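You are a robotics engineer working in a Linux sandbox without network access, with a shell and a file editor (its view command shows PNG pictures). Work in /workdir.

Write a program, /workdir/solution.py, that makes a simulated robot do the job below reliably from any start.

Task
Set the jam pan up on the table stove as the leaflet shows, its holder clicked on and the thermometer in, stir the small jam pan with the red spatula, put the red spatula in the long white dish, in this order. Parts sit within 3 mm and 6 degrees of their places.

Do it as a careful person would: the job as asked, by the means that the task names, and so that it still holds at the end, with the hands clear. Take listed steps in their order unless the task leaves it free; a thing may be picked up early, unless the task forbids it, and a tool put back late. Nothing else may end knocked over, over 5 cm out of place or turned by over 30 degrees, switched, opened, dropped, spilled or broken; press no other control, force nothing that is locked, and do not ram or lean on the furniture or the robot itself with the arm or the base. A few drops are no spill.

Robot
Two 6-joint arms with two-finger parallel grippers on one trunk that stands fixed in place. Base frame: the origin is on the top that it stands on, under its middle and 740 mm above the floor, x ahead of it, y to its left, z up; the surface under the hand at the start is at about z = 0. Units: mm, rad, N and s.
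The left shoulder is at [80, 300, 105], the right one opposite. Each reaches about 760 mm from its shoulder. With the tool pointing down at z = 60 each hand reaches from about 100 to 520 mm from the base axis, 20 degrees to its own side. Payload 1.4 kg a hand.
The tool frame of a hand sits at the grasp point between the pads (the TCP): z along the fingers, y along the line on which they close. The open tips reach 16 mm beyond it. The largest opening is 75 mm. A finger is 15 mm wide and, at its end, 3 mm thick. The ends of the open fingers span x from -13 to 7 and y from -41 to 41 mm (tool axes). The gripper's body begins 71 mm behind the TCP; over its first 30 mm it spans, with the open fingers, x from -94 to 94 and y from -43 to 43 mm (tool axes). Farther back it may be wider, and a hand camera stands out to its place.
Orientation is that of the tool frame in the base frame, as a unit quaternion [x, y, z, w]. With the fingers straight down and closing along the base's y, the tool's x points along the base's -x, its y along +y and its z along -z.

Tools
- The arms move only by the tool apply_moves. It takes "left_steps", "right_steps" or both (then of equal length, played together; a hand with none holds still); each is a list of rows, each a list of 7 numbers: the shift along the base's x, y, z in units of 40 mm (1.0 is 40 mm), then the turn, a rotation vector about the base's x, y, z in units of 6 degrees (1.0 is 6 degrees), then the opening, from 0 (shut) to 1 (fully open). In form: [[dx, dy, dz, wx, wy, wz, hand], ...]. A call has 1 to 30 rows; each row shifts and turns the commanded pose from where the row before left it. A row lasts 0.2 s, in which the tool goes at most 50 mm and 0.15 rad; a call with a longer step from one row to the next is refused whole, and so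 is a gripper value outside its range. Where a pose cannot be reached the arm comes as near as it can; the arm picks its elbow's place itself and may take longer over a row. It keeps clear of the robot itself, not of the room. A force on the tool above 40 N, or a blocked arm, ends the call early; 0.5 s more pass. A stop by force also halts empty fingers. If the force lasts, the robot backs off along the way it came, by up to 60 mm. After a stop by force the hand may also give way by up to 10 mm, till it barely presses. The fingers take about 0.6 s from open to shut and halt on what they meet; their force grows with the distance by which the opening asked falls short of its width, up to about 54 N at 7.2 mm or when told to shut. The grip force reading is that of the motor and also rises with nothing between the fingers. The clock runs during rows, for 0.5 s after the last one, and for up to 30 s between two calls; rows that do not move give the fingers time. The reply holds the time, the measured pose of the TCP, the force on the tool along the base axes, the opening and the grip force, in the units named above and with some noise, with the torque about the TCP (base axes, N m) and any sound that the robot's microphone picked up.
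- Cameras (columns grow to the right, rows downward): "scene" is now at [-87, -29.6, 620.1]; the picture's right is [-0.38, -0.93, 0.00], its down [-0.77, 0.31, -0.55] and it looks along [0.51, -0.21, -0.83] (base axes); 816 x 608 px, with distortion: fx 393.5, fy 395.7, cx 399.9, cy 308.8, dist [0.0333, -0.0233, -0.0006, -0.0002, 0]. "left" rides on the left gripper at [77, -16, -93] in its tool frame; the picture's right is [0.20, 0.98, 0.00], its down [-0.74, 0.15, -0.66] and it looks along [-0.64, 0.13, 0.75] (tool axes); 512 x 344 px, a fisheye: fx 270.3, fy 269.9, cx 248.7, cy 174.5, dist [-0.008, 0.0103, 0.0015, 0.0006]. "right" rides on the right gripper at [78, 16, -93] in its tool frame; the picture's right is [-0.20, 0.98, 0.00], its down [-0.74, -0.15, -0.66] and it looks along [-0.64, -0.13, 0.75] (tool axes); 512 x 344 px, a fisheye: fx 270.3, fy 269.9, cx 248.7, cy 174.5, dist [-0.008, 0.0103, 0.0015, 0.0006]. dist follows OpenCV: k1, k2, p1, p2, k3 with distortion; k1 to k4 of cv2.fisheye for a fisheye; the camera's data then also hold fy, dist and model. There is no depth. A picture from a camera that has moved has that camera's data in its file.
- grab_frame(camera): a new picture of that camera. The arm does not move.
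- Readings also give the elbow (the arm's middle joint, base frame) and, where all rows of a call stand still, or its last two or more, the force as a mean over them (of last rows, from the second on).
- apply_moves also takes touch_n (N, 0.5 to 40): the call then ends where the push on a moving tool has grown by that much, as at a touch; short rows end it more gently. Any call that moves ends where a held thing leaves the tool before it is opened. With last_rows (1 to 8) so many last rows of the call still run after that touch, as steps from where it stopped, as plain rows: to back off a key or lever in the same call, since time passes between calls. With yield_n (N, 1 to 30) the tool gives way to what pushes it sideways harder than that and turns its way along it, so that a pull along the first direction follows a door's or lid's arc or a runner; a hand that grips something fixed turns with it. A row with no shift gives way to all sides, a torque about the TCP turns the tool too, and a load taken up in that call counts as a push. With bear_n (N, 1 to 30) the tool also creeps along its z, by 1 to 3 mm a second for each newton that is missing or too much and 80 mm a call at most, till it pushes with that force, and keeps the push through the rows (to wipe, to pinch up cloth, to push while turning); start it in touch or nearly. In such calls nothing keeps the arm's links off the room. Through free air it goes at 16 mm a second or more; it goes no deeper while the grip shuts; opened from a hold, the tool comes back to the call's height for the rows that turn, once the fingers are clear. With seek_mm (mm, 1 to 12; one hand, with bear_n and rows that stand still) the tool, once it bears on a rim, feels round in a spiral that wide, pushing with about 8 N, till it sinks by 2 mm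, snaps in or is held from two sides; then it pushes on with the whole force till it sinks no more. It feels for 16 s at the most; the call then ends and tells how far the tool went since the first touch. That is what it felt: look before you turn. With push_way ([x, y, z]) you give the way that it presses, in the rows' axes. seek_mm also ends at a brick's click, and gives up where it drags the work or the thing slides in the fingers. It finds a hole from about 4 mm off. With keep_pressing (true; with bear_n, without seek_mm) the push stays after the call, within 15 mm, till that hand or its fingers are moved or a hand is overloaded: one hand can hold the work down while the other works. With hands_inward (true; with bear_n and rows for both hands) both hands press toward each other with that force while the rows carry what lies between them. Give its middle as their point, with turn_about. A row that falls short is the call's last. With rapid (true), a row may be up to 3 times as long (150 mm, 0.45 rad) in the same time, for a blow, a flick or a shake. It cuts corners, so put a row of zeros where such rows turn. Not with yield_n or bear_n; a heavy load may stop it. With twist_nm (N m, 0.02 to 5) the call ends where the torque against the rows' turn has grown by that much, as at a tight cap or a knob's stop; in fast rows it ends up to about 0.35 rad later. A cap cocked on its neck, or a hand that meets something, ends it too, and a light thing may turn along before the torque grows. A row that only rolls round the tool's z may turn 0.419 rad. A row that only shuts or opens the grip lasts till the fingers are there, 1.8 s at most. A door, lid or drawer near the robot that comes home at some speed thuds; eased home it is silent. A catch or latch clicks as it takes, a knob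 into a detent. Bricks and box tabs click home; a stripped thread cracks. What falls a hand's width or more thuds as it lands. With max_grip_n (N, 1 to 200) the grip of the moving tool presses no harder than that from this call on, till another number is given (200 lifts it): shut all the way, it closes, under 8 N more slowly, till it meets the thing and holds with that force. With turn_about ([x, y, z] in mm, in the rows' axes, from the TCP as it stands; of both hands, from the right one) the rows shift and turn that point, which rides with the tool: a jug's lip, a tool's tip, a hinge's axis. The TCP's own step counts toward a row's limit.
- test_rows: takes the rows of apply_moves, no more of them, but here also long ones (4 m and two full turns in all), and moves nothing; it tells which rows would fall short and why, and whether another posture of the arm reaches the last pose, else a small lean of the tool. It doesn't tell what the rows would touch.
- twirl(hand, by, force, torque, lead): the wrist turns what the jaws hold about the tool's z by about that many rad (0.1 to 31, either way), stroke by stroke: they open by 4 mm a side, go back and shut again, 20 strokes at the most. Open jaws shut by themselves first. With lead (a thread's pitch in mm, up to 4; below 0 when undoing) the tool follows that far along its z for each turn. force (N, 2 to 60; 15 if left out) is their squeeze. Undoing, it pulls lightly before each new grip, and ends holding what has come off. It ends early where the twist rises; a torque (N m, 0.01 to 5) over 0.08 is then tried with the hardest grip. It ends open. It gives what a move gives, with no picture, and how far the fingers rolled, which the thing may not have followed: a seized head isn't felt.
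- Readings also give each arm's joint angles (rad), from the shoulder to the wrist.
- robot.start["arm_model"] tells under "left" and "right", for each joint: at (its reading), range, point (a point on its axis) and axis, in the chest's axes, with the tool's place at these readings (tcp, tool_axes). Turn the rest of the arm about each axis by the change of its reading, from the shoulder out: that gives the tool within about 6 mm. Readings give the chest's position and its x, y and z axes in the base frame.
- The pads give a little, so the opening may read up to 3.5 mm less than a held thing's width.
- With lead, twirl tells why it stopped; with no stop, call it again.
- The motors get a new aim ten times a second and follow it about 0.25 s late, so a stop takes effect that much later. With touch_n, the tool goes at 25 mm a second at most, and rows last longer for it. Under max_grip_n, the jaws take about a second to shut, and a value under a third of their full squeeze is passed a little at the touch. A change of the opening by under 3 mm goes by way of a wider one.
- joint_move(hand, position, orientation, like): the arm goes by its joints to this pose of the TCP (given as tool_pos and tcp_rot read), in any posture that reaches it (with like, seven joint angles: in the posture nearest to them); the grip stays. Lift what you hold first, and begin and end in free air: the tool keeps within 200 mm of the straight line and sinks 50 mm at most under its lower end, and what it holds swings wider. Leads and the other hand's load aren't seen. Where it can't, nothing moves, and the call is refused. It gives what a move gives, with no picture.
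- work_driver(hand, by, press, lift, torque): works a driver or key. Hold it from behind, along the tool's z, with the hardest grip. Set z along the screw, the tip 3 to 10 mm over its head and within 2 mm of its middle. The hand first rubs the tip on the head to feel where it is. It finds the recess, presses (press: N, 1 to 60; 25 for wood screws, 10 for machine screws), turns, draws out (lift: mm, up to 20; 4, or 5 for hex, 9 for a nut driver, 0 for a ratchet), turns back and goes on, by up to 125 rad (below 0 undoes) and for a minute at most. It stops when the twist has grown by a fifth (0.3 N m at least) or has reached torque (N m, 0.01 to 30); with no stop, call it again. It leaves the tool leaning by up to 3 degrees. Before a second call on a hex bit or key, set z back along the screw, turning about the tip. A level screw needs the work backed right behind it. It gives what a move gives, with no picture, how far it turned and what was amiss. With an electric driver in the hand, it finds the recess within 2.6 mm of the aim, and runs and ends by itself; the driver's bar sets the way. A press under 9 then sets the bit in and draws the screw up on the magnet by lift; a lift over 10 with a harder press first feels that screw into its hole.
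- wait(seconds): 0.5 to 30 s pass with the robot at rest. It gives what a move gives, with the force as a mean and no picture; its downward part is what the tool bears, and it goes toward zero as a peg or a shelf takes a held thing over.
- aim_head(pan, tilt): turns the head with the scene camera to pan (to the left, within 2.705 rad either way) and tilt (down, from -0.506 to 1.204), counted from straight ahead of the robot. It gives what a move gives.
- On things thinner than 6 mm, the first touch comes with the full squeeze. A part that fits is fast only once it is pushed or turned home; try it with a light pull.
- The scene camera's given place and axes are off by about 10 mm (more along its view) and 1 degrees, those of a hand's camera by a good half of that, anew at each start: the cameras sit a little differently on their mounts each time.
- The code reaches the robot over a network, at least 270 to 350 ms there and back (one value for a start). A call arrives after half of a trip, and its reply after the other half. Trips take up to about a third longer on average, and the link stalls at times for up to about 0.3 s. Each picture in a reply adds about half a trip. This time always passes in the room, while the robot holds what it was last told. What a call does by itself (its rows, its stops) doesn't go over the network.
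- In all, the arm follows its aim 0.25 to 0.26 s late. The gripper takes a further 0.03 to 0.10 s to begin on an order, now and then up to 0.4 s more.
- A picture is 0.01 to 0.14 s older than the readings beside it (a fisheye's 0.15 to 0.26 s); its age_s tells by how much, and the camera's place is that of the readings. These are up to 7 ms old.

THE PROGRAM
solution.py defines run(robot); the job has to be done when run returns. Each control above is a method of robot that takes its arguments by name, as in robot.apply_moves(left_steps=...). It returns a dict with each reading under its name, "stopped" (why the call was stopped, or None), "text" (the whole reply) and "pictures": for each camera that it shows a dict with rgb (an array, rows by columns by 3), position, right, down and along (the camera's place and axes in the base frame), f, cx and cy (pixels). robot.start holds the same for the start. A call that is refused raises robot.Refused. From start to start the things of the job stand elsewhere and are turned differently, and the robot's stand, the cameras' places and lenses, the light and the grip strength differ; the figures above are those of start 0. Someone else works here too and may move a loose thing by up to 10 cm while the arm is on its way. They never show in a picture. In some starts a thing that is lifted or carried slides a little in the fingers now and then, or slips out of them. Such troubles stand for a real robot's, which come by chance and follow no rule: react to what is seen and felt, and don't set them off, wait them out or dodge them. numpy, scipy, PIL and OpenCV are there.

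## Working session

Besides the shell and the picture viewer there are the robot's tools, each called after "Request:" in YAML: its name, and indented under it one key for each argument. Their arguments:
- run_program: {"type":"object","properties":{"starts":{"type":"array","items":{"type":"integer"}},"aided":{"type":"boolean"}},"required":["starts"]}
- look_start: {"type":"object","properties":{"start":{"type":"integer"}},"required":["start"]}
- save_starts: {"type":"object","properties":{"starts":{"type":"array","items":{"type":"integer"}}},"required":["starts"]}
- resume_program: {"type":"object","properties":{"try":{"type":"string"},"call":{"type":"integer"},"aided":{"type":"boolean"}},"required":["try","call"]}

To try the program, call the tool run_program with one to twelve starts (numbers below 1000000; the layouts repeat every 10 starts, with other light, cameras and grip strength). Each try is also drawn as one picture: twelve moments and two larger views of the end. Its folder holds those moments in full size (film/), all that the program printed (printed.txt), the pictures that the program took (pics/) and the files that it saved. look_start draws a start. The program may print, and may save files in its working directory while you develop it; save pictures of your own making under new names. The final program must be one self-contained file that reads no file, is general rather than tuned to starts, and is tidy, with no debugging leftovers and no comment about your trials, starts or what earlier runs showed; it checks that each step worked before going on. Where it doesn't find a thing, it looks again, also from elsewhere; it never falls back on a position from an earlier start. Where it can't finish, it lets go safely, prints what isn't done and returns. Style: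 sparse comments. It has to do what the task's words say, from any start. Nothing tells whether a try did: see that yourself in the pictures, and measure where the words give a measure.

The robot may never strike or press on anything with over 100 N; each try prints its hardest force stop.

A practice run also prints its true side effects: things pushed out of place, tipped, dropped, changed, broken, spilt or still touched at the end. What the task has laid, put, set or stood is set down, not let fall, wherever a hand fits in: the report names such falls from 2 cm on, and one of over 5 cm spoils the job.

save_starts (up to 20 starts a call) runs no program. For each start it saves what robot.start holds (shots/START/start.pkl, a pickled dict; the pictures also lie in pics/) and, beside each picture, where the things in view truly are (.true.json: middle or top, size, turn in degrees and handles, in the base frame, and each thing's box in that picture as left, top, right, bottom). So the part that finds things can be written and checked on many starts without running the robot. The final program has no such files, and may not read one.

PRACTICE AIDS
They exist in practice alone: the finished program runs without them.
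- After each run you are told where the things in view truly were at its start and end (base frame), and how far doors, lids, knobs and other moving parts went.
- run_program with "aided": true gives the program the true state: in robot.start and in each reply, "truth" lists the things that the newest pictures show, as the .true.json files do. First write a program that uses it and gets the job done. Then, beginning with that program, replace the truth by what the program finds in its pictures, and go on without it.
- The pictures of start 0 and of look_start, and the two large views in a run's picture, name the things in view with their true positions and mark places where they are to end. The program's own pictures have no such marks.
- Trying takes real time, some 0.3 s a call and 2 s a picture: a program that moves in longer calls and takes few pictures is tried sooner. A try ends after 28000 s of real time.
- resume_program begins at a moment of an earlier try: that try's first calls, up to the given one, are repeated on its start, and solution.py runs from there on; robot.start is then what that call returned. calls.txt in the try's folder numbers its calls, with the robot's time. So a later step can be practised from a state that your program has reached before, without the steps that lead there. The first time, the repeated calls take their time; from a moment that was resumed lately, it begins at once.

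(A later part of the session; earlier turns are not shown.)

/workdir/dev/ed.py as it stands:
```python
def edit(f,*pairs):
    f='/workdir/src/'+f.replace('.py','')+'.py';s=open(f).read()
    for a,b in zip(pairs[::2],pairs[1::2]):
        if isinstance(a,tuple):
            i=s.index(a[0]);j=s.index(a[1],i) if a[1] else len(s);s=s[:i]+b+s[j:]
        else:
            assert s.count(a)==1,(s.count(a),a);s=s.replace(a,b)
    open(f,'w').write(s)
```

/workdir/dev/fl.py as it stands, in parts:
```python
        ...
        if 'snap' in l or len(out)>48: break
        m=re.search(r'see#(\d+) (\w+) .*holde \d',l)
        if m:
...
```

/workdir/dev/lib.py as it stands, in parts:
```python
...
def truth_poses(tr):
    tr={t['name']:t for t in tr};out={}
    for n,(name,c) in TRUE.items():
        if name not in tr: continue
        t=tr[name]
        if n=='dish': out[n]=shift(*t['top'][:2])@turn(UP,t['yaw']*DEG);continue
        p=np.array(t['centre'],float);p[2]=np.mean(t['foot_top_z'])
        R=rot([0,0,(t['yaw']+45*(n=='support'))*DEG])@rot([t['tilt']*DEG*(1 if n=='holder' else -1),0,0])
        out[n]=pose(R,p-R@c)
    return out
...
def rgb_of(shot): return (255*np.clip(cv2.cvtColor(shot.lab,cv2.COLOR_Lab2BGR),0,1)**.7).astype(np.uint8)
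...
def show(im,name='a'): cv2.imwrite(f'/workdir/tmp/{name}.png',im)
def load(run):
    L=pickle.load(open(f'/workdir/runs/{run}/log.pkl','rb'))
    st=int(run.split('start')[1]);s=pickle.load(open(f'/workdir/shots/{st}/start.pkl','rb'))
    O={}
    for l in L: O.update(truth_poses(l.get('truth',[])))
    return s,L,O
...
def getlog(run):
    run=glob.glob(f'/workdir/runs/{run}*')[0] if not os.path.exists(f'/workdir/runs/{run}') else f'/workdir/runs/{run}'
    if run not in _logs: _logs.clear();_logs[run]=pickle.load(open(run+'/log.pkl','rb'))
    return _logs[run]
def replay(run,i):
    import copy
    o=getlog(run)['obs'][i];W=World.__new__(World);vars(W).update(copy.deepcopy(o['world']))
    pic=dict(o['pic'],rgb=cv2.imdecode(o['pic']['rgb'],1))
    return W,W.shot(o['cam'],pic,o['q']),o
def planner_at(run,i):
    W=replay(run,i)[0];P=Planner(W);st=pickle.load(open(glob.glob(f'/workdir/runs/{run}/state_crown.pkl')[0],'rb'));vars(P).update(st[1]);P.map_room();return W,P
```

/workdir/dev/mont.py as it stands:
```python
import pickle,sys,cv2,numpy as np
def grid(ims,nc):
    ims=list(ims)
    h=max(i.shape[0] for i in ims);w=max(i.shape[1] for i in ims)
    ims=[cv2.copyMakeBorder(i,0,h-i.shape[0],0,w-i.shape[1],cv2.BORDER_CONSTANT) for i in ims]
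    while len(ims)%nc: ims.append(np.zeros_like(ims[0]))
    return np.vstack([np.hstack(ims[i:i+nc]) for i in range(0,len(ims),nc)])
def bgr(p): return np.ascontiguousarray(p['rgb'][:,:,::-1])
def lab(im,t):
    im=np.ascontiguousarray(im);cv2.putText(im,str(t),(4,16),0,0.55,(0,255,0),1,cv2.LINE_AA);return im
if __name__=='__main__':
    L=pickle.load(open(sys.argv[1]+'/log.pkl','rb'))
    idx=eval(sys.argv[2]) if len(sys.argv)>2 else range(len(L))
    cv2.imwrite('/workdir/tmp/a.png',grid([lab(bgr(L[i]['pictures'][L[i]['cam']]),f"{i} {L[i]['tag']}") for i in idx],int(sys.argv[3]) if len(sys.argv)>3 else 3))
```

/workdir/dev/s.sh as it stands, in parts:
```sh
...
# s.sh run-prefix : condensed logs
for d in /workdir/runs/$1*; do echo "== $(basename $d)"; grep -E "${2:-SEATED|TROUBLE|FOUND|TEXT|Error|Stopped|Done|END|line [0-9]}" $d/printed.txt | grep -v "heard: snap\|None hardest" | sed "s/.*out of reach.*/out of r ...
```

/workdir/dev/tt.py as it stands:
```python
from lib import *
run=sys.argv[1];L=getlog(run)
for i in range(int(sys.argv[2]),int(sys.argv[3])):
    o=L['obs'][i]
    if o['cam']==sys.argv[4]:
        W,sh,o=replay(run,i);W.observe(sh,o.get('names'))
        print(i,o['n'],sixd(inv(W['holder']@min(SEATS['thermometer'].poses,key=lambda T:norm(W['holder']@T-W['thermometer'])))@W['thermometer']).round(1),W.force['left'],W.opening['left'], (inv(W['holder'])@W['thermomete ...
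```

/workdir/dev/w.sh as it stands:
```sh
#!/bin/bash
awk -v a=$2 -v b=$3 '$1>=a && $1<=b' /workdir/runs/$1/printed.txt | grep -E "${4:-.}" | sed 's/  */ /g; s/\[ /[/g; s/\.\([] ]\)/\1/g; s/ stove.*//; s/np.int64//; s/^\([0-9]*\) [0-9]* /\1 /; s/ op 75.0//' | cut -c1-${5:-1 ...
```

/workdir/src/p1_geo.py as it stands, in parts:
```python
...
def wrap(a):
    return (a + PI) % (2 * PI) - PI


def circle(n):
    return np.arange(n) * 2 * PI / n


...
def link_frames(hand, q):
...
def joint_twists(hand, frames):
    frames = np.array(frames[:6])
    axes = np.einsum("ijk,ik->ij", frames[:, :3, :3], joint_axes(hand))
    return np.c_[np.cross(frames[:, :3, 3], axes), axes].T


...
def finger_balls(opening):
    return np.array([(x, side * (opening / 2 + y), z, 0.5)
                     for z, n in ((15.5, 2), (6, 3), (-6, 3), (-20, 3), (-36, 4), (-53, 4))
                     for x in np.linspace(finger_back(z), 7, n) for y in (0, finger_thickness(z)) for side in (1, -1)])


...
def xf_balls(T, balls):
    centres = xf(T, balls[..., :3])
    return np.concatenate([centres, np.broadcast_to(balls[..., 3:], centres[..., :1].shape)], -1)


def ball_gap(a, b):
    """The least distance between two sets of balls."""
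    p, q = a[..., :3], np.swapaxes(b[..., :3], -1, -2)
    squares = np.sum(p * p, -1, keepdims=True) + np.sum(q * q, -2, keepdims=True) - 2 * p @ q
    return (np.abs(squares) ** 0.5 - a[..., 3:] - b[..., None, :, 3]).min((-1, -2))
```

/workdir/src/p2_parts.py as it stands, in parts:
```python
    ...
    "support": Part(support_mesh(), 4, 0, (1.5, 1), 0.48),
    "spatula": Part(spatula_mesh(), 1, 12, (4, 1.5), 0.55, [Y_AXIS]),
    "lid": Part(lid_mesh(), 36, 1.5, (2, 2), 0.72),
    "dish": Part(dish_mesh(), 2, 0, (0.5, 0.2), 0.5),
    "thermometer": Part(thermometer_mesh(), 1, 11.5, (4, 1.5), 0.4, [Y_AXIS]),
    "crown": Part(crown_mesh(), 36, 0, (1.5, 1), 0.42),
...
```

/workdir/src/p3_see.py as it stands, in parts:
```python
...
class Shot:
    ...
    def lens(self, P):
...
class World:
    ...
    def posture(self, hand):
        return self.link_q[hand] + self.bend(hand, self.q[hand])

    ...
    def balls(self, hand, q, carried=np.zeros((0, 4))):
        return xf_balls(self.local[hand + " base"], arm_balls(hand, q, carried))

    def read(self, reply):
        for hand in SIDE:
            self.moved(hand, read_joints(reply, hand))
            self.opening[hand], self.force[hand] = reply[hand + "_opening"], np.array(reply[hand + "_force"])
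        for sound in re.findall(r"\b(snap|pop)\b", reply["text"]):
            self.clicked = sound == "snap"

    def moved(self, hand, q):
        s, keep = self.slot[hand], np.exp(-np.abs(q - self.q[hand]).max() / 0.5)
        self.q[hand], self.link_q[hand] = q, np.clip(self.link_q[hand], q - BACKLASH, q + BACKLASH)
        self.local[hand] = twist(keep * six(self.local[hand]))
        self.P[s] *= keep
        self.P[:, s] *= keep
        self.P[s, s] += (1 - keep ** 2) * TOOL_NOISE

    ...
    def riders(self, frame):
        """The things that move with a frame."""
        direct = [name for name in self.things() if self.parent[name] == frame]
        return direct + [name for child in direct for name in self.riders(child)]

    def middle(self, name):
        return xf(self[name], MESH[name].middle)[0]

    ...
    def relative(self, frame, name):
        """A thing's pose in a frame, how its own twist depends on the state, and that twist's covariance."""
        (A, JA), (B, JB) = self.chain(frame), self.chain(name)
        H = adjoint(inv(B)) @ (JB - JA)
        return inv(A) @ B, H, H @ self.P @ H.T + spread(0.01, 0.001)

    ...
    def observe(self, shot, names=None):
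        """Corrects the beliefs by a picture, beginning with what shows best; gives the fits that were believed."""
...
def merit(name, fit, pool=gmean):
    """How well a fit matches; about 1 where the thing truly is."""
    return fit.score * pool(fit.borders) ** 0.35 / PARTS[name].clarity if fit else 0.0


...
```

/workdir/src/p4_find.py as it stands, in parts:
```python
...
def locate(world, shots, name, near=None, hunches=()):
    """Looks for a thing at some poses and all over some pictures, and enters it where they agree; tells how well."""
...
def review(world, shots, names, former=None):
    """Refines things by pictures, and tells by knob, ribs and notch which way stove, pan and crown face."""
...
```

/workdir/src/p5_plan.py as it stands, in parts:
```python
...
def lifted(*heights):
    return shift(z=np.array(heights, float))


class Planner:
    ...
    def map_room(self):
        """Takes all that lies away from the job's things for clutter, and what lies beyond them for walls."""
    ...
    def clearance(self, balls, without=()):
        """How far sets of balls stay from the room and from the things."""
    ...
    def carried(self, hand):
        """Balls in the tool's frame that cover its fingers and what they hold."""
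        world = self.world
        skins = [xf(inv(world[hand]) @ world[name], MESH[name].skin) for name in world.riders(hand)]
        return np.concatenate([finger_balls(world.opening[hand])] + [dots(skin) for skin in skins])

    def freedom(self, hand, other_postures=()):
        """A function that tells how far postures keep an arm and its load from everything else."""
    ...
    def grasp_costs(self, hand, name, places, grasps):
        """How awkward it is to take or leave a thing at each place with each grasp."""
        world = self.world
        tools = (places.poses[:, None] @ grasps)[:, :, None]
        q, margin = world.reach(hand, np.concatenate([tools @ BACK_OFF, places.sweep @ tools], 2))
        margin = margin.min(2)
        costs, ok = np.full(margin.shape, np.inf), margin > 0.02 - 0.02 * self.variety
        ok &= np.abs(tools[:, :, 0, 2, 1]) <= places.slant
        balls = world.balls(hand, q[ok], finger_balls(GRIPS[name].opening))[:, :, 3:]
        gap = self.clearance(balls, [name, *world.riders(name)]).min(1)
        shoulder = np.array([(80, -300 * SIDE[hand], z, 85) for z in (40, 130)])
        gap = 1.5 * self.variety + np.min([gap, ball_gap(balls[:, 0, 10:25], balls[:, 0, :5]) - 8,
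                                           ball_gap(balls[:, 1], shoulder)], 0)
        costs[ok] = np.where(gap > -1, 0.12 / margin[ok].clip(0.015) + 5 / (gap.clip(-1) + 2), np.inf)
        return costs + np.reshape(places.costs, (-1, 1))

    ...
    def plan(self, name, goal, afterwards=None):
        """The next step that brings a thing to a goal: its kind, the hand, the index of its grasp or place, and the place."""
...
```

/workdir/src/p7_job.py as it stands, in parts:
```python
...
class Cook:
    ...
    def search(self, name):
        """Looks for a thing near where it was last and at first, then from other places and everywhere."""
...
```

Request:
resume_program:
  try: "027_start138"
  call: 387

```text
start 138: the program ran to its end; ended at 721 s after 3 calls; force stops 0; side effects: stove spatula is still touched; picture: runs/028_start138/film.png
truly, at the start (base frame, mm): table stove middle [305.0, -264.0, 36.0], turned 15.0 degrees; brass burner crown middle [365.0, -495.0, 18.0], turned -20.0 degrees; small burner lid middle [460.0, -495.0, 20.0], turned 180.0 degrees; pan support middle [244.0, 44.0, 32.0], turned -110.0 degrees; small jam pan middle [454.0, 80.0, 48.0], turned -91.0 degrees; sugar thermometer middle [373.0, -675.0, 28.0], turned -90.0 degrees; thermometer holder middle [257.0, -495.0, 40.0], turned -90.0 degrees; red spatula middle [365.0, -590.0, 28.0], turned -90.0 degrees; stove dish top [595.0, -630.0, 4.0], turned -90.0 degrees; blue t-shirt middle [354.0, 310.0, 32.0], its own corners (two of the hem, then the upper outer ends) [[350.0, 389.0, 1.0], [358.0, 317.0, 1.0], [256.0, 261.0, 1.0], [431.0, 365.0, 1.0]], the middle of its top edge [332.0, 226.0, 5.0], 20% lying open; tool board middle [375.0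, -575.0, 20.0], turned -90.0 degrees; green jar cloth middle [628.0, 315.0, 15.0], its own corners [[594.0, 358.0, 3.0], [609.0, 224.0, 35.0], [683.0, 219.0, 10.0], [699.0, 363.0, 1.0]], 39% lying open; pan board middle [363.0, 57.0, 5.0], turned -91.0 degrees; checked tea towel middle [330.0, -828.0, 26.0], its own corners [[342.0, -760.0, 1.0], [235.0, -794.0, 1.0], [270.0, -888.0, 1.0], [355.0, -780.0, 38.0]], 21% lying open
truly, at the end (base frame, mm): table stove middle [305.0, -264.0, 36.0], turned 15.0 degrees; pan support middle [303.0, -257.0, 78.0], turned -165.0 degrees; small jam pan middle [304.0, -255.0, 130.0], turned 15.0 degrees; sugar thermometer middle [289.0, -198.0, 199.0], turned 15.0 degrees; thermometer holder middle [287.0, -192.0, 167.0], turned 14.0 degrees; red spatula middle [292.0, -67.0, 372.0], turned 8.0 degrees; stove dish top [595.0, -630.0, 4.0], turned -90.0 degrees; pan board middle [363.0, 57.0, 5.0], turned -91.0 degrees; gift board middle [455.0, -70.0, 765.0], turned 0.0 degrees; raspberry jam middle [372.0, -110.0, 808.0], turned 7.0 degrees
time: 719.6
left_tool_pos: [230.9, 17.7, 414.4]
left_tcp_rot: [0.618, 0.21, -0.287, 0.701]
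left_force: [4.1, 0.0, -1.2]
left_torque: [0.06, 0.15, 0.01]
left_opening: 41.7
left_finger_force: 0.0
left_joint angles: [0.646, -0.59, 0.0, 2.101, -0.204, 0.602, -0.634]
left_elbow: [-41.1, 376.0, 324.0]
right_tool_pos: [297.3, -70.1, 374.2]
right_tcp_rot: [0.719, -0.271, -0.167, -0.617]
right_force: [1.7, -1.6, 2.6]
right_torque: [-0.04, 0.15, -0.03]
right_opening: 15.9
right_finger_force: 56.0
right_joint angles: [0.382, -0.443, 0.0, 1.789, 0.604, 0.51, -1.281]
right_elbow: [-25.9, -335.0, 344.0]
left joints allow a turn about the tool's z of: [1.396, -2.443]
the left forearm leant on something, up to 33 N
chest position: [0.1, 0.0, 104.8]
chest axes: [[1.0, 0.0, -0.0001], [0.0, 1.0, 0.0001], [0.0001, -0.0001, 1.0]]
head pan, tilt: [-0.34, 0.981]
hardest press of base, trunk or arm so far: 33 N
```

```bash
cd /workdir; python - <<'E'
import cv2
im=cv2.imread('runs/028_start138/film.png');print(im.shape)
cv2.imwrite('tmp/a.png',im[im.shape[0]*55//100:])
E
cd dev; cat > t1.py <<'E'
from lib import *
W,P=planner_at('027_start138',164)
q=np.array([0.646,-0.59,2.101,-0.204,0.602,-0.634]);W.moved('left',q);W.moved('right',np.array([0.382, -0.443, 1.789, 0.604, 0.51, -1.281]))
print(W['left'].round(2));B=W.balls('left',W.posture('left'),P.carried('left'));print(B[:13].round())
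print(P.freedom('left')(W.posture('left')[None]))
print(P.clearance(B[:13,None]).round())
print(replay('027_start138',164)[0].posture('left')/DEG, q/DEG)
E
python t1.py
```

```text
(1000, 1280, 3)
[[  0.77   0.64  -0.06 219.83]
 [ -0.14   0.08  -0.99  16.5 ]
 [ -0.63   0.77   0.15 418.99]
 [  0.     0.     0.     1.  ]]
[[ 67. 289. 107.  38.]
 [ 43. 307. 152.  38.]
 [ 18. 325. 198.  38.]
 [ -7. 343. 243.  38.]
 [-30. 360. 285.  38.]
 [-52. 376. 325.  50.]
 [-19. 350. 378.  50.]
 [ 24. 317. 392.  42.]
 [ 64. 287. 395.  40.]
 [104. 257. 398.  40.]
 [140. 230. 401.  42.]
 [166. 209. 410.  36.]
 [187. 193. 460.  40.]]
[6.41]
[ 53.  89.  71.  53.  36.   6.  32.  74. 107. 137. 162. 181. 154.]
[ 52.7   -4.13 124.89   4.76  63.61  90.36] [ 37.01 -33.8  120.38 -11.69  34.49 -36.33]
```

View /workdir/tmp/a.png

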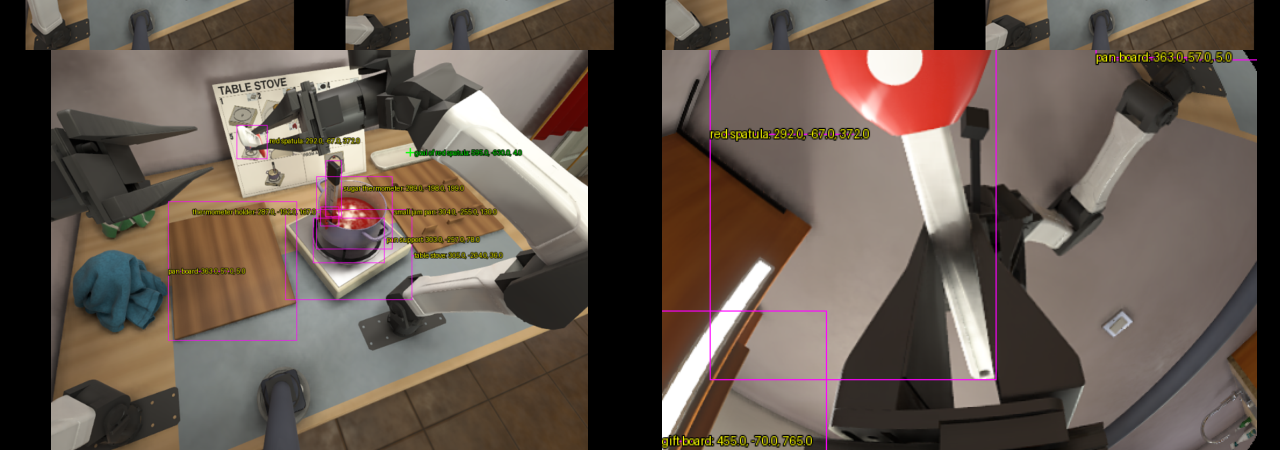

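```bash
cd /workdir/dev; ls ../runs/028_start138/pics | tail -6; cat > t1.py <<'E'
from lib import *
W,sh,o=replay('027_start138',160)
im=rgb_of(sh)
for y,c in ((400,(0,255,0)),(420,(0,255,255)),(440,(0,0,255)),(470,(255,0,0))):
    for u in sh.lens(xf(inv(sh.T),np.array([(x,y,0) for x in range(0,760,20)]))): cv2.circle(im,tuple((u*16).astype(int)),12,c,-1,cv2.LINE_AA,4)
a=cv2.resize(im[120:464,:300],None,fx=2,fy=2,interpolation=cv2.INTER_CUBIC)
W.moved('left',np.array([0.646,-0.59,2.101,-0.204,0.602,-0.634]));W.moved('right',np.array([0.382, -0.443, 1.789, 0.604, 0.51, -1.281]))
b=cv2.imread(sorted(glob.glob('/workdir/runs/028_start138/pics/*right.png'))[-1]);s2=replay('027_start138',164)[1]
B=xf_balls(inv(W['right camera']),W.balls('left',W.posture('left')))[:11]
b=cv2.resize(b,None,fx=2,fy=2,interpolation=cv2.INTER_CUBIC)
for u,r in zip(s2.lens(B[:,:3]),B[:,3]/norm(B[:,:3],axis=1)*270): cv2.circle(b,tuple((2*u).astype(int)),int(2*r),(0,255,0),1,cv2.LINE_AA)
show(np.hstack([a,b]))
E
python t1.py
```

```text
430_scene.json
430_scene.png
431_left.json
431_left.png
432_right.json
432_right.png
```

View /workdir/tmp/a.png

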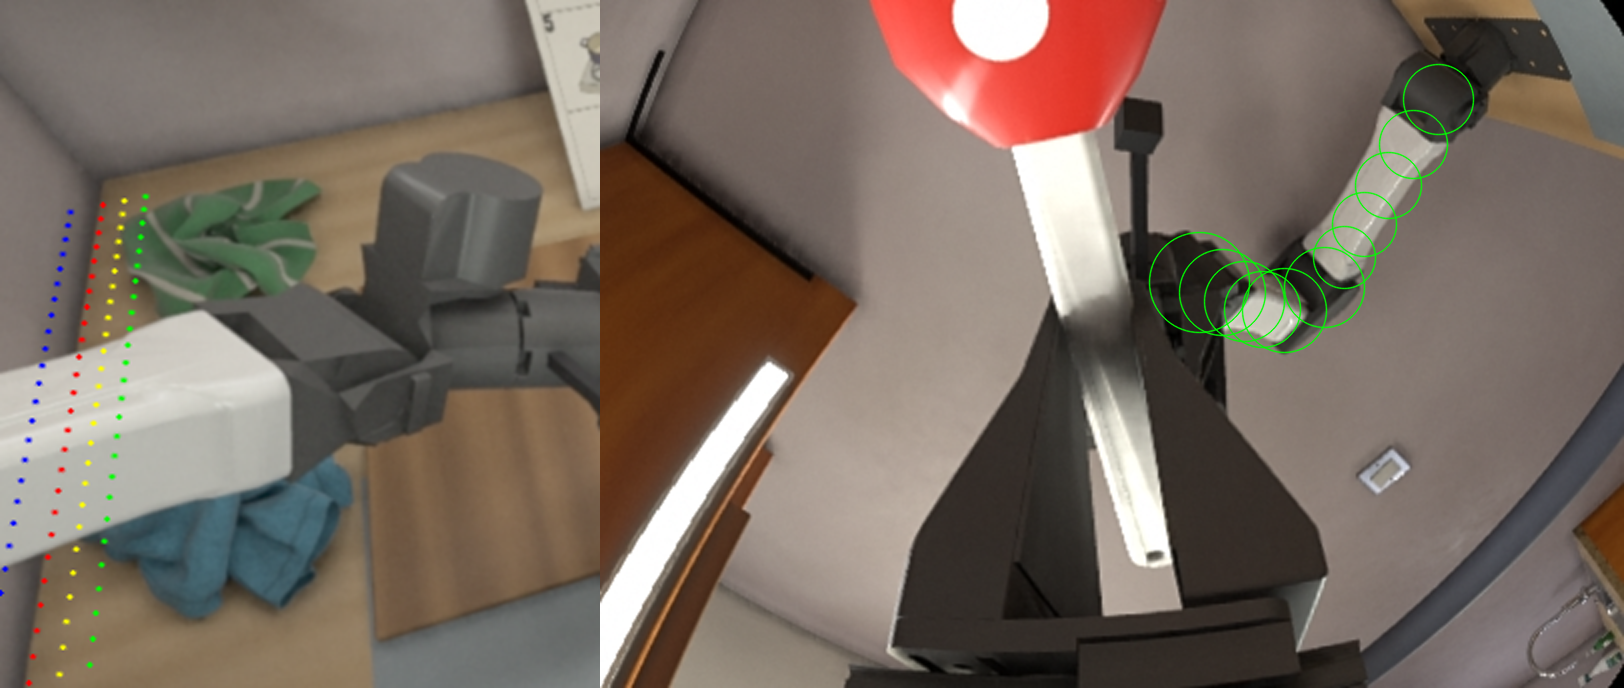

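```bash
cd /workdir/dev; cat > e.py <<'E'
from ed import edit
edit('p5_plan',
'min(spots[:, 1].min(), -300) - 140, max(spots[:, 1].max(), 300) + 140,','min(spots[:, 1].min(), -270) - 140, max(spots[:, 1].max(), 270) + 140,')
E
python e.py; cat > t1.py <<'E'
from lib import *
L=getlog('027_start134');k=[i for i,o in enumerate(L['obs']) if 231<o['n']<300 and o['cam']=='right'];print(k)
ims=[label(np.ascontiguousarray(rgb_of(replay('027_start134',i)[1])[::-1,::-1]),str(i)) for i in k[:6]]
show(np.vstack([np.hstack(ims[:3]),np.hstack(ims[3:])]))
E
python t1.py
```

```text
[98, 101, 104, 107, 110, 113, 116, 119, 122, 125, 128, 131, 134]
```

View /workdir/tmp/a.png

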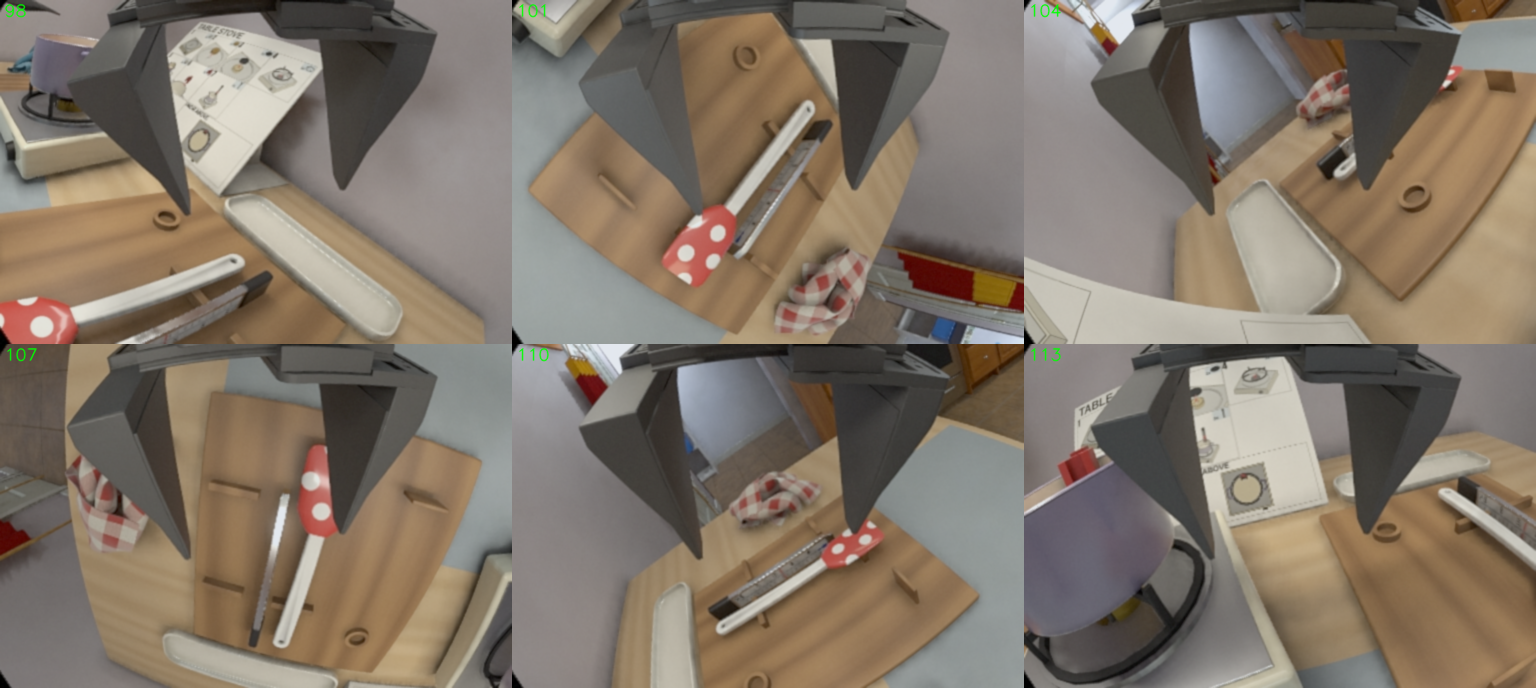

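```bash
cd /workdir/dev; cat > e.py <<'E'
from ed import edit
edit('p2_parts',
'(4, 1.5), 0.4, [Y_AXIS])','(4, 1.5), 0.4, [Y_AXIS, X_AXIS, (1, 1, 0), (-1, 1, 0)])',
'(4, 1.5), 0.55, [Y_AXIS])','(4, 1.5), 0.55, [Y_AXIS, (1, 1, 0), (-1, 1, 0)])')
edit('p5_plan',
('''        costs, ok = np.full(margin.shape''','''        return costs + np.reshape'''),
'''        costs, widths = np.full(margin.shape, np.inf), GRIPS[name].widths[:len(grasps)]
        usable = (margin > 0.02 - 0.02 * self.variety) & (np.abs(tools[:, :, 0, 2, 1]) <= places.slant)
        shoulder = np.array([(80, -300 * SIDE[hand], z, 85) for z in (40, 130)])
        for width in set(widths):
            ok = usable & (widths == width)
            balls = world.balls(hand, q[ok], finger_balls(min(width + 20, 75)))[:, :, 3:]
            gap = 1.5 * self.variety + np.min([self.clearance(balls, [name, *world.riders(name)]).min(1),
                                               ball_gap(balls[:, 0, 10:25], balls[:, 0, :5]) - 8,
                                               ball_gap(balls[:, 1], shoulder)], 0)
            costs[ok] = np.where(gap > -1, 0.12 / margin[ok].clip(0.015) + 5 / (gap.clip(-1) + 2), np.inf)
''')
E
python e.py; cat > t1.py <<'E'
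from lib import *
run='027_start134';n='thermometer'
for last in (101,107,110):
    W,P=planner_at(run,last);shots=[]
    for i in range(last-5,last+1):
        Wi,s,o=replay(run,i);shots.append(s)
    t=time.time();sc=locate(W,shots,n,np.array([372,-684,0.]));print(last,sc,W.middle(n),W[n][2],time.time()-t)
    if sc:
        review(W,shots,[n]);P.map_room();P.variety=.5
        try: r=P.plan(n,Places(W['holder']@SEATS[n].poses,0,lifted(0,100)));print(r[:3],GRIPS[n].widths[r[2]],(W[n]@GRIPS[n].grasps[r[2]]).round(2)[:3].T)
        except Trouble as e: print(e)
E
python t1.py; ./w.sh 027_start130 246 470 "PLAN|grip|TROUB|steer" 150 | head -30; python tt.py 027_start130 100 205 right | cut -c1-75 | head -70
```

```text
101 0.9855974258438457 [ 387.42 -637.45   22.21] [-1.   -0.04  0.   22.01] 13.315513134002686
('take', 'right', np.int64(367)) 10.0 [[  -0.87   -0.01   -0.5 ]
 [  -0.      1.     -0.03]
 [   0.5    -0.02   -0.87]
 [ 468.84 -635.5    23.95]]
107 0.7548770795029695 [ 382.73 -636.03   25.02] [-1.   -0.02  0.02 23.04] 15.844056844711304
('take', 'right', np.int64(367)) 10.0 [[  -0.86   -0.02   -0.51]
 [  -0.01    1.     -0.02]
 [   0.51   -0.01   -0.86]
 [ 466.54 -634.88   24.73]]
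110 0.6813053218478284 [ 382.75 -635.42   24.3 ] [-1.   -0.02  0.02 22.42] 15.68569564819336
('take', 'right', np.int64(367)) 10.0 [[  -0.86   -0.03   -0.51]
 [  -0.02    1.     -0.04]
 [   0.51   -0.03   -0.86]
 [ 465.53 -634.28   25.65]]
246 PLAN thermometer ('take', 'right', (19))
250 steer 2 calls [0.7 -1.7 0.3 0.1 -0.2 0.4]
260 steer 10 calls [0.4 0.3 1.2 -0 0.1 0 ]
261 grip right (0, 25) 27.6 21.3
263 PLAN thermometer ('pass', 'right', (364))
269 steer 2 calls [1.7 -0.5 -0.6 -0.6 0.1 -0.1]
275 steer 6 calls [-0.4 -0.9 1.2 -0.6 0.6 -0.1]
276 grip left (0, 25) 12.2 20.3
277 grip right (47.6,) 47.7 0.0
279 PLAN thermometer ('finish', 'left', (1))
301 steer 11 calls [-0.4 0.5 1 -0 -0.2 -0.2]
310 steer 4 calls [-0.1 0.1 0.3 0.3 -0.2 0.2]
320 steer 5 calls [-0.8 0.8 -0.2 -0 -0 0 ]
336 steer 11 calls [-0.6 -0.9 0.5 0.2 -0.2 0.1]
345 steer 4 calls [0.2 0.4 0.2 -0.1 -0.1 -0.1]
385 steer 23 calls [0.3 0.1 -0.6 0 -0.1 -0.1]
394 steer 4 calls [-1 -0.1 -0.3 -0.2 -0.3 0.3]
399 TROUBLE the thermometer does not go down into its place
400 grip left (0, 25) 11.6 21.1
400 PLAN thermometer ('pass', 'left', (111))
405 steer 2 calls [-0.3 2.6 -0.2 -0.4 0.6 0.2]
414 steer 9 calls [-0.8 0.2 -0.4 -0.1 -0.1 0.1]
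415 grip right (0, 25) 28.3 21.5
416 grip left (31.6,) 31.5 0.1
418 PLAN thermometer ('pass', 'right', (364))
424 steer 2 calls [0.9 1 -0.2 -0.6 -0 0.4]
430 steer 6 calls [-0.8 -0.5 0.2 0.2 0.1 -0.3]
431 grip left (0, 25) 11.8 22.1
432 grip right (47.6,) 47.7 0.1
434 PLAN thermometer ('finish', 'left', (1))
100 220 [421.5 -56.4 -79.  -92.    6.6  -7. ] [-5.6  1.5 -0.4] 74.7 -1.0
102 224 [420.7 -59.  -78.5 -91.9   6.9  -7.2] [-5.1  1.7 -0.2] 74.7 -1.0
104 227 [422.3 -55.9 -68.3 -92.1   6.7  -7.2] [-3.9  1.6  0.3] 74.7 -1.0
106 231 [419.6 -60.4 -79.6 -92.    7.1  -7.3] [-3.1  1.7  0.3] 74.7 -1.0
108 234 [421.  -57.6 -69.1 -92.    6.9  -7.2] [-3.2  1.4  0.3] 74.7 -1.0
110 238 [421.2 -53.9 -68.2 -92.    6.4  -6.9] [-3.5  2.6  0.6] 74.7 -1.0
111 240 [420.6 -53.5 -68.4 -92.1   6.4  -6.8] [-3.6  2.1  0.1] 74.7 -1.0
112 243 [419.7 -56.3 -69.  -92.1   6.8  -7.1] [-2.9  0.7 -0.1] 74.7 -1.0
115 248 [419.7 -58.5 -68.9 -91.1   5.3  -5.8] [ 4.8 -2.9  0.1] 74.7 -1.0
116 250 [420.1 -58.7 -69.2 -91.1   5.3  -5.7] [ 3.2 -1.8 -0.5] 74.7 -1.0
117 254 [420.5 -58.6 -69.4 -91.    5.2  -5.6] [ 3.5 -1.8  0.1] 74.7 -1.0
118 258 [420.4 -58.5 -69.4 -91.    5.3  -5.6] [ 4.2 -1.2  1.6] 74.7 -1.0
119 260 [420.3 -58.6 -69.5 -91.    5.3  -5.6] [ 3.9 -2.1  0.2] 74.7 -1.0
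120 263 [421.7 -58.5 -39.6 -91.4   5.1  -5.5] [ 3.1 -0.8  0.4] 74.7 -1.0
128 285 [  1.2  -5.5 101.3   0.1   0.   -0.3] [-2.8  5.6 -3.5] 11.6 -1.0
131 289 [  1.3  -6.8 100.7   0.1   0.1  -0.2] [-1.9  4.9 -3.4] 11.6 -1.0
134 296 [-0.3  2.5 89.2 -0.2  0.   0.7] [-2.6  6.6 -5.4] 11.6 -1.0
137 300 [-0.9  0.4 89.7  0.2  0.1 -0. ] [-2.8  6.4 -5. ] 11.6 -1.0
140 304 [ 5.4  1.  81.5  0.5 -2.2  0. ] [ 2.6 -4.7  4.4] 11.6 -1.0
143 309 [-2.9  1.6 90.2 -0.2  0.1  0.3] [-3.8  4.8 -4.7] 11.6 -1.0
146 313 [ 2.1  2.1 78.9  0.6 -2.1 -0.3] [ 3.  -4.9  2.5] 11.6 -1.0
149 319 [ 2.9 -2.6 89.5  0.  -0.   0. ] [-1.4  7.2 -5.2] 11.6 -1.0
152 323 [ 8.8 -1.1 80.4  0.7 -2.3  0. ] [ 1.6 -5.3  4.6] 11.6 -1.0
155 330 [-1.6 -1.2 91.3  0.1 -0.1  0.3] [-2.3  6.5 -4.7] 11.6 -1.0
158 335 [-2.2 -1.2 89.4 -0.1  0.2  0.2] [-2.9  5.6 -5.9] 11.6 -1.0
161 339 [ 3.4 -0.2 81.6  0.7 -2.3  0.2] [ 4.3 -5.2  4.2] 11.6 -1.0
164 344 [ 2.2  1.6 90.2  0.1 -0.1 -0.1] [-4.2  6.4 -4.9] 11.6 -1.0
167 348 [ 3.5  3.4 74.4  0.5 -1.1  0.1] [ 3.6 -4.1  3.7] 11.6 -1.0
170 352 [ 35.1   5.   72.8   3.4 -11.5  -0.8] [-1.   1.1  8.6] 11.6 -1.0
173 356 [ 31.7   6.2  81.8   3.1 -13.2   1.5] [-0.5  0.5  7.7] 11.6 -1.0
176 360 [ 28.9   5.9  87.1   2.3 -14.5   2.7] [-1.2  0.6  8.8] 11.6 -1.0
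179 368 [-14.5  -6.5  95.7  -3.3   3.2   0.2] [-2.6  6.7 -1.2] 11.6 -1.0
182 375 [-5.8  5.2 88.7  0.3  0.3  0.1] [-2.5  5.5 -3. ] 11.6 -1.0
185 380 [-5.9  3.8 88.5 -0.2  0.2  0. ] [-2.9  6.1 -2.6] 11.6 -1.0
188 384 [-4.7  4.6 90.6  0.1 -0.1  0. ] [-2.9  5.7 -2.5] 11.6 -1.0
191 388 [-0.5  6.4 82.5  1.  -2.7  0. ] [-0.6  0.5  3.5] 11.6 -1.0
194 393 [ 5.3 -4.9 89.3 -0.1  0.2 -0.3] [-1.7  5.9 -2. ] 11.6 -1.0
197 397 [11.5 -4.  86.2  0.6 -3.4  0.3] [ 0.1 -0.5  3.1] 11.6 -1.0
199 403 [-303.2  105.2  132.7  -26.6   42.3   15.1] [-4.9  2.1 -5.3] 11.6 -
200 405 [-303.7  105.3  132.8  -26.6   42.4   15.1] [-4.5  2.  -4.7] 11.6 -
201 410 [-304.1  106.2  134.   -26.5   42.4   15.2] [-4.   1.2 -4.9] 11.6 -
202 414 [-303.8  106.4  134.2  -26.5   42.3   15.2] [-4.   1.  -4.6] 11.6 -
203 418 [-304.2  106.4  133.7  -26.5   42.4   14.8] [ 4.9 -3.   3.1] 31.5 -
```

```bash
cd /workdir/dev; cat > ts.py <<'E'
from lib import *
import re
for d in sorted(d for p in sys.argv[1:] for d in glob.glob('/workdir/runs/'+p+'*')):
    if not os.path.exists(d+'/log.pkl'): continue
    L=open(d+'/printed.txt').read().split('\n');run=os.path.basename(d)
    for i,l in enumerate(L):
        if "PLAN thermometer ('finish'" in l:
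            j=i+1
            while j<len(L)-1 and not re.search('TROUBLE| grip ',L[j]): j+=1
            seg=L[i:j+1];st=[k for k,s in enumerate(seg) if ' steer ' in s]
            if not st: continue
            ob=int(re.findall(r'see#(\d+)','\n'.join(seg[:st[0]]))[-1]);W=replay(run,ob)[0];h=W.parent['thermometer'];G=inv(W.local['thermometer'])
            J=joint_twists(h,link_frames(h,W.posture(h)));p=xf(inv(W.local[h+' base']),W['thermometer'][:3,3])[0]
            Jp=W['thermometer'][:3,:3].T@(J[:3]+np.cross(J[3:].T,p).T);C=Jp@np.diag(1/STIFFNESS)@Jp.T/1000
            print(run,h[0],'at',G[:3,3].round(),'z',G[:3,2].round(1),'tries',len(st),'FAIL'*('TROUBLE' in L[j]),'Cz',C[2].round(1),'Cxx,yy',C[0,0].round(1),C[1,1].round(1))
E
python ts.py 020 021 024 025 026 027 | sed 's/  */ /g; s/\[ /[/g'
```

```text
020_start40 l at [4. -2. 188.] z [1. -0.1 -0. ] tries 1 Cz [5.8 1.6 12. ] Cxx,yy 6.4 12.9
020_start41 r at [-0. -6. 187.] z [-0. 1. -0.1] tries 1 Cz [3.6 3.9 7. ] Cxx,yy 13.5 3.8
020_start42 r at [-2. -0. 158.] z [0.8 0. -0.6] tries 1 Cz [6.2 0.2 4.3] Cxx,yy 13.7 10.5
020_start44 l at [-1. 1. 120.] z [1. 0. 0.] tries 1 Cz [3.6 1.9 13.1] Cxx,yy 3.2 11.0
020_start45 l at [-2. 0. 186.] z [0.9 -0. -0.4] tries 1 Cz [4.3 3.1 4.9] Cxx,yy 6.3 17.0
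020_start48 l at [0. 5. 184.] z [0. -1. 0.2] tries 1 Cz [1.5 -4.8 12.5] Cxx,yy 10.6 3.7
021_start115 l at [0. -0. 189.] z [0.9 -0. -0.3] tries 1 Cz [4.1 3.1 4.7] Cxx,yy 5.9 17.3
021_start1238 l at [-0. 3. 187.] z [0. -1. 0.] tries 1 Cz [1.8 -6. 12.1] Cxx,yy 12.3 5.9
021_start2344 l at [1. 1. 121.] z [1. 0. 0.] tries 1 Cz [3.4 1.9 12.9] Cxx,yy 3.2 10.9
021_start34561 r at [0. -6. 186.] z [-0. 1. 0.] tries 1 Cz [3.7 3.4 6.9] Cxx,yy 12.7 3.1
021_start456780 l at [5. -2. 161.] z [1. -0. -0.2] tries 1 Cz [5.8 1.1 11.8] Cxx,yy 6.7 12.4
021_start53 r at [0. -7. 184.] z [0. 1. 0.] tries 1 Cz [3.7 2.8 6.2] Cxx,yy 13.2 2.5
021_start66 r at [0. -4. 185.] z [0. 0.9 -0.3] tries 1 Cz [0.7 7.7 8.6] Cxx,yy 12.2 11.0
024_start63 r at [1. -12. 211.] z [0. 1. 0.1] tries 5 Cz [4. 2.7 6. ] Cxx,yy 14.2 2.4
025_start71 l at [1. 0. 161.] z [0.9 0. -0.5] tries 7 FAIL Cz [3.6 -2.3 4.3] Cxx,yy 8.2 17.7
025_start71 l at [0. 2. 190.] z [-0. -0.9 -0.3] tries 1 Cz [1.8 -3.2 4.5] Cxx,yy 20.1 5.9
025_start72 r at [-3. 0. 160.] z [0.8 -0. -0.7] tries 1 Cz [6.2 0.2 4.2] Cxx,yy 14.0 10.8
025_start75 l at [-1. -0. 190.] z [0.9 -0. -0.3] tries 7 FAIL Cz [4.4 3.1 4.9] Cxx,yy 6.4 17.2
025_start75 l at [0. -0. 190.] z [1. -0. -0.] tries 1 Cz [2.6 3.6 5.3] Cxx,yy 2.3 13.2
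025_start78 l at [-0. -0. 186.] z [0. -1. 0.1] tries 1 Cz [1.5 -5.3 12.3] Cxx,yy 11.0 4.4
026_start120 l at [0. 1. 159.] z [1. -0. -0.] tries 2 Cz [5.3 1.2 12.7] Cxx,yy 4.7 11.4
026_start121 r at [1. -0. 188.] z [-0. 1. -0.] tries 1 Cz [3.6 3.6 6.8] Cxx,yy 12.7 3.4
026_start122 r at [-3. -0. 186.] z [0.8 -0. -0.6] tries 5 Cz [6.7 0.3 4.1] Cxx,yy 16.1 12.4
026_start123 r at [-0. -4. 186.] z [0. 1. -0.] tries 1 Cz [3.7 2.8 6.1] Cxx,yy 13.3 2.5
026_start124 l at [-1. 0. 120.] z [1. 0. 0.] tries 3 Cz [3.5 1.8 13.1] Cxx,yy 3.2 10.9
026_start125 l at [2. -1. 187.] z [0.9 -0.1 -0.5] tries 7 FAIL Cz [4.6 2.2 3.9] Cxx,yy 9.6 18.0
026_start125 l at [4. -1. 185.] z [1. -0.1 -0.2] tries 3 Cz [3. 2.5 4.1] Cxx,yy 4.0 16.7
026_start126 r at [0. -6. 187.] z [0. 0.8 -0.5] tries 1 Cz [0.7 7.4 6.9] Cxx,yy 13.4 14.3
026_start127 l at [2. -1. 160.] z [1. -0.1 0.2] tries 1 Cz [3.7 1.8 13. ] Cxx,yy 3.1 11.3
026_start128 l at [-0. 3. 186.] z [0. -1. -0.] tries 1 Cz [1.8 -6.1 12. ] Cxx,yy 12.4 6.1
026_start129 r at [-0. -4. 190.] z [-0. 0.9 -0.3] tries 1 Cz [-2.3 7.1 7.9] Cxx,yy 13.2 10.0
027_start130 l at [-1. -2. 187.] z [1. -0.1 -0. ] tries 7 FAIL Cz [5.8 1.6 12.4] Cxx,yy 6.0 12.8
027_start130 l at [-1. -2. 184.] z [1. -0.1 -0. ] tries 1 Cz [5.8 1.5 12.5] Cxx,yy 5.9 12.8
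027_start131 r at [1. -8. 187.] z [-0. 1. 0.1] tries 1 Cz [3.6 3.1 7.1] Cxx,yy 12.2 2.9
027_start138 l at [-1. 3. 185.] z [0. -1. -0.] tries 1 Cz [1.8 -6. 11.9] Cxx,yy 12.3 6.1
```

```bash
cd /workdir/dev; cat > tb.py <<'E'
from lib import *
run=sys.argv[1];L=getlog(run);n='thermometer'
for i in range(int(sys.argv[2]),int(sys.argv[3])):
    W,sh,o=replay(run,i);T0={m:W.relative(sh.camera,m)[0] for m in (n,'holder')};s=W.observe(sh,o.get('names'))
    t={t['name']:t for t in o['truth']};a,b=t['sugar thermometer'],t['thermometer holder']
    R=W['holder'][:3,:3];d=np.array(a['centre'])-b['centre'];d[2]=np.mean(a['foot_top_z'])-np.mean(b['foot_top_z'])
    print(i,o['n'],o['cam'][0],'bel mid',((W.middle(n)-W.middle('holder'))@R).round(1),'true',(d@R).round(1),a['tilt'],round(wrap(2*(a['yaw']-b['yaw'])*DEG)/2/DEG),'tip',(xf(inv(W['holder']),W[n][:3,3])[0]+[0,6.35,-28.1]).round(1),'eye',xf(inv(W['holder']),sh.T[:3,3])[0].round(),*['%s %.2f'%(m[:3],merit(m,s[m])) for m in s])
E
python tb.py 027_start130 126 150 | sed 's/  */ /g; s/\[ /[/g';python tb.py 027_start130 164 174 | sed 's/  */ /g; s/\[ /[/g'
```

```text
126 282 s bel mid [-0.8 -0.7 130.3] true [0.2 1.8 132.5] 1 -6 tip [0. 5.4 16. ] eye [287. 299. 474.] sto 1.50 the 1.09 pan 0.87 sup 0.94 hol 0.83
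127 284 l bel mid [-1.3 -0.6 132.7] true [0.2 1.8 133.5] 1 -6 tip [-1.4 5.2 18.4] eye [105. 10. 150.] the 1.00
128 285 r bel mid [-1.2 -0.5 132.8] true [0.2 1.8 133.5] 1 -6 tip [-1.2 5.5 18.5] eye [-127. 105. 160.]
129 286 s bel mid [-1.1 -0.2 132.3] true [0.1 1.8 133.5] 1 -6 tip [-0.7 5.8 18. ] eye [287. 299. 474.] sto 1.53 the 1.09 pan 0.86 sup 0.93 hol 0.83
130 288 l bel mid [-1.6 0.9 132.1] true [0.3 2.8 133.5] 1 -6 tip [-1.4 6.8 17.8] eye [104. 11. 150.] the 0.76
131 289 r bel mid [-1.6 0.9 132.2] true [0.3 2.8 133.5] 1 -6 tip [-1.3 6.8 17.9] eye [-151. 120. 129.]
132 290 s bel mid [-1.3 0.9 132.1] true [0.2 2.9 133.5] 1 -6 tip [-0.8 6.8 17.8] eye [287. 298. 474.] sto 1.50 the 1.11 pan 0.89 sup 0.93 hol 0.85
133 295 l bel mid [0.2 -8.8 120.8] true [0.9 -6.3 122.5] 0 -5 tip [0.2 -2.5 6.5] eye [105. 3. 138.] the 0.92
134 296 r bel mid [0.2 -8.9 120.8] true [0.9 -6.3 122.5] 0 -5 tip [0.3 -2.5 6.4] eye [-151. 120. 127.]
135 297 s bel mid [-0. -8.6 120.6] true [0.9 -6.3 122.5] 0 -5 tip [-0.2 -2.2 6.3] eye [287. 299. 474.] sto 1.52 the 1.09 pan 0.88 sup 0.93 hol 0.84
136 299 l bel mid [0.8 -6.1 121.3] true [2.2 -4.5 122.5] 0 -6 tip [0.9 -0.4 6.9] eye [106. 4. 139.] the 0.96
137 300 r bel mid [0.8 -6.1 121.3] true [2.2 -4.5 122.5] 0 -6 tip [0.9 -0.4 6.9] eye [-151. 120. 127.]
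138 301 s bel mid [1. -6. 121.1] true [2.2 -4.5 122.5] 0 -6 tip [1.2 -0.3 6.8] eye [287. 299. 474.] sto 1.50 the 1.06 pan 0.88 sup 0.92 hol 0.85
139 303 l bel mid [-1.4 -6.2 112.9] true [-0.6 -3. 115. ] 2 -6 tip [-5.4 -1.1 -1.3] eye [104. 4. 126.] the 0.92
140 304 r bel mid [-1.4 -6.2 112.9] true [-0.6 -3. 115. ] 2 -6 tip [-5.4 -1. -1.3] eye [-151. 120. 127.]
141 305 s bel mid [-1.9 -5.9 112.8] true [-0.7 -3. 115. ] 2 -6 tip [-6.1 -0.7 -1.5] eye [287. 298. 474.] sto 1.50 the 1.06 pan 0.86 sup 0.92 hol 0.85
142 308 l bel mid [2.7 -8.1 121.7] true [5. -5.9 123.5] 0 -6 tip [2.9 -1.6 7.4] eye [108. 2. 140.] the 0.92
143 309 r bel mid [2.7 -8.1 121.7] true [4. -5.8 122.5] 0 -6 tip [2.9 -1.6 7.4] eye [-151. 120. 127.]
144 310 s bel mid [3.2 -8. 121.4] true [4. -5.7 122.5] 0 -6 tip [3.6 -1.5 7.1] eye [287. 298. 474.] sto 1.51 the 1.07 pan 0.89 sup 0.92 hol 0.87
145 312 l bel mid [1.6 -7.1 110.4] true [2. -5.4 112. ] 2 -7 tip [-2.2 -2.1 -3.9] eye [107. 2. 124.] the 0.87
146 313 r bel mid [1.6 -7.1 110.4] true [2. -5.4 112. ] 2 -7 tip [-2.1 -2.1 -3.9] eye [-151. 120. 127.]
147 314 s bel mid [1.8 -7.1 110.3] true [2. -5.4 112. ] 2 -7 tip [-1.9 -2.1 -4. ] eye [287. 298. 474.] sto 1.51 the 1.12 pan 0.89 sup 0.90 hol 0.85
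148 318 l bel mid [-2.9 -3.5 121.1] true [-2.4 -0.7 121.5] 0 -6 tip [-2.9 2.6 6.7] eye [102. 6. 139.] the 0.93
149 319 r bel mid [-2.9 -3.5 121.1] true [-2.4 -0.7 121.5] 0 -6 tip [-2.9 2.6 6.7] eye [-151. 120. 126.]
164 344 r bel mid [-2.1 -7.5 121.8] true [-1.3 -6.9 123.5] 0 -7 tip [-2.2 -1.6 7.4] eye [-152. 120. 125.]
165 345 s bel mid [-1.4 -7.7 121.8] true [-1.3 -6.9 123.5] 0 -7 tip [-1.3 -1.9 7.4] eye [288. 298. 474.] sto 1.52 the 1.11 pan 0.87 sup 0.92 hol 0.84
166 347 l bel mid [-1.5 -8.6 105.9] true [-1.3 -6.9 107.5] 1 -6 tip [-3.5 -3.5 -8.4] eye [102. 1. 121.] the 1.03
167 348 r bel mid [-1.5 -8.5 105.9] true [-1.3 -6.9 107.5] 1 -6 tip [-3.5 -3.4 -8.4] eye [-152. 120. 125.]
168 349 s bel mid [-1.9 -8.3 105.8] true [-1.3 -6.9 107.5] 1 -6 tip [-4.3 -3.1 -8.5] eye [288. 298. 474.] sto 1.52 the 1.05 pan 0.88 sup 0.92 hol 0.98
169 351 l bel mid [-14.5 -5.3 102.1] true [0.4 -2.1 107. ] 4 -6 tip [-35.1 -5. -10. ] eye [87. 3. 98.] the 0.84
170 352 r bel mid [-14.6 -5.3 102.1] true [0.4 -2.1 107. ] 4 -6 tip [-35.1 -5. -10. ] eye [-152. 120. 125.]
171 353 s bel mid [-6.8 -10.7 106.5] true [0.4 -2.1 107. ] 4 -6 tip [-17.5 -15.9 -6.7] eye [288. 298. 474.] sto 1.53 the 0.85 pan 0.88 sup 0.93 hol 0.78
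172 355 l bel mid [-9. -6.8 109.7] true [4.1 -4.7 106.5] 5 -7 tip [-32.2 -6.2 -1.9] eye [79. 7. 87.] the 0.75
173 356 r bel mid [-8.3 -6.5 110.5] true [4.1 -4.7 106.5] 5 -7 tip [-31.7 -6.2 -1. ] eye [-152. 120. 125.]
```

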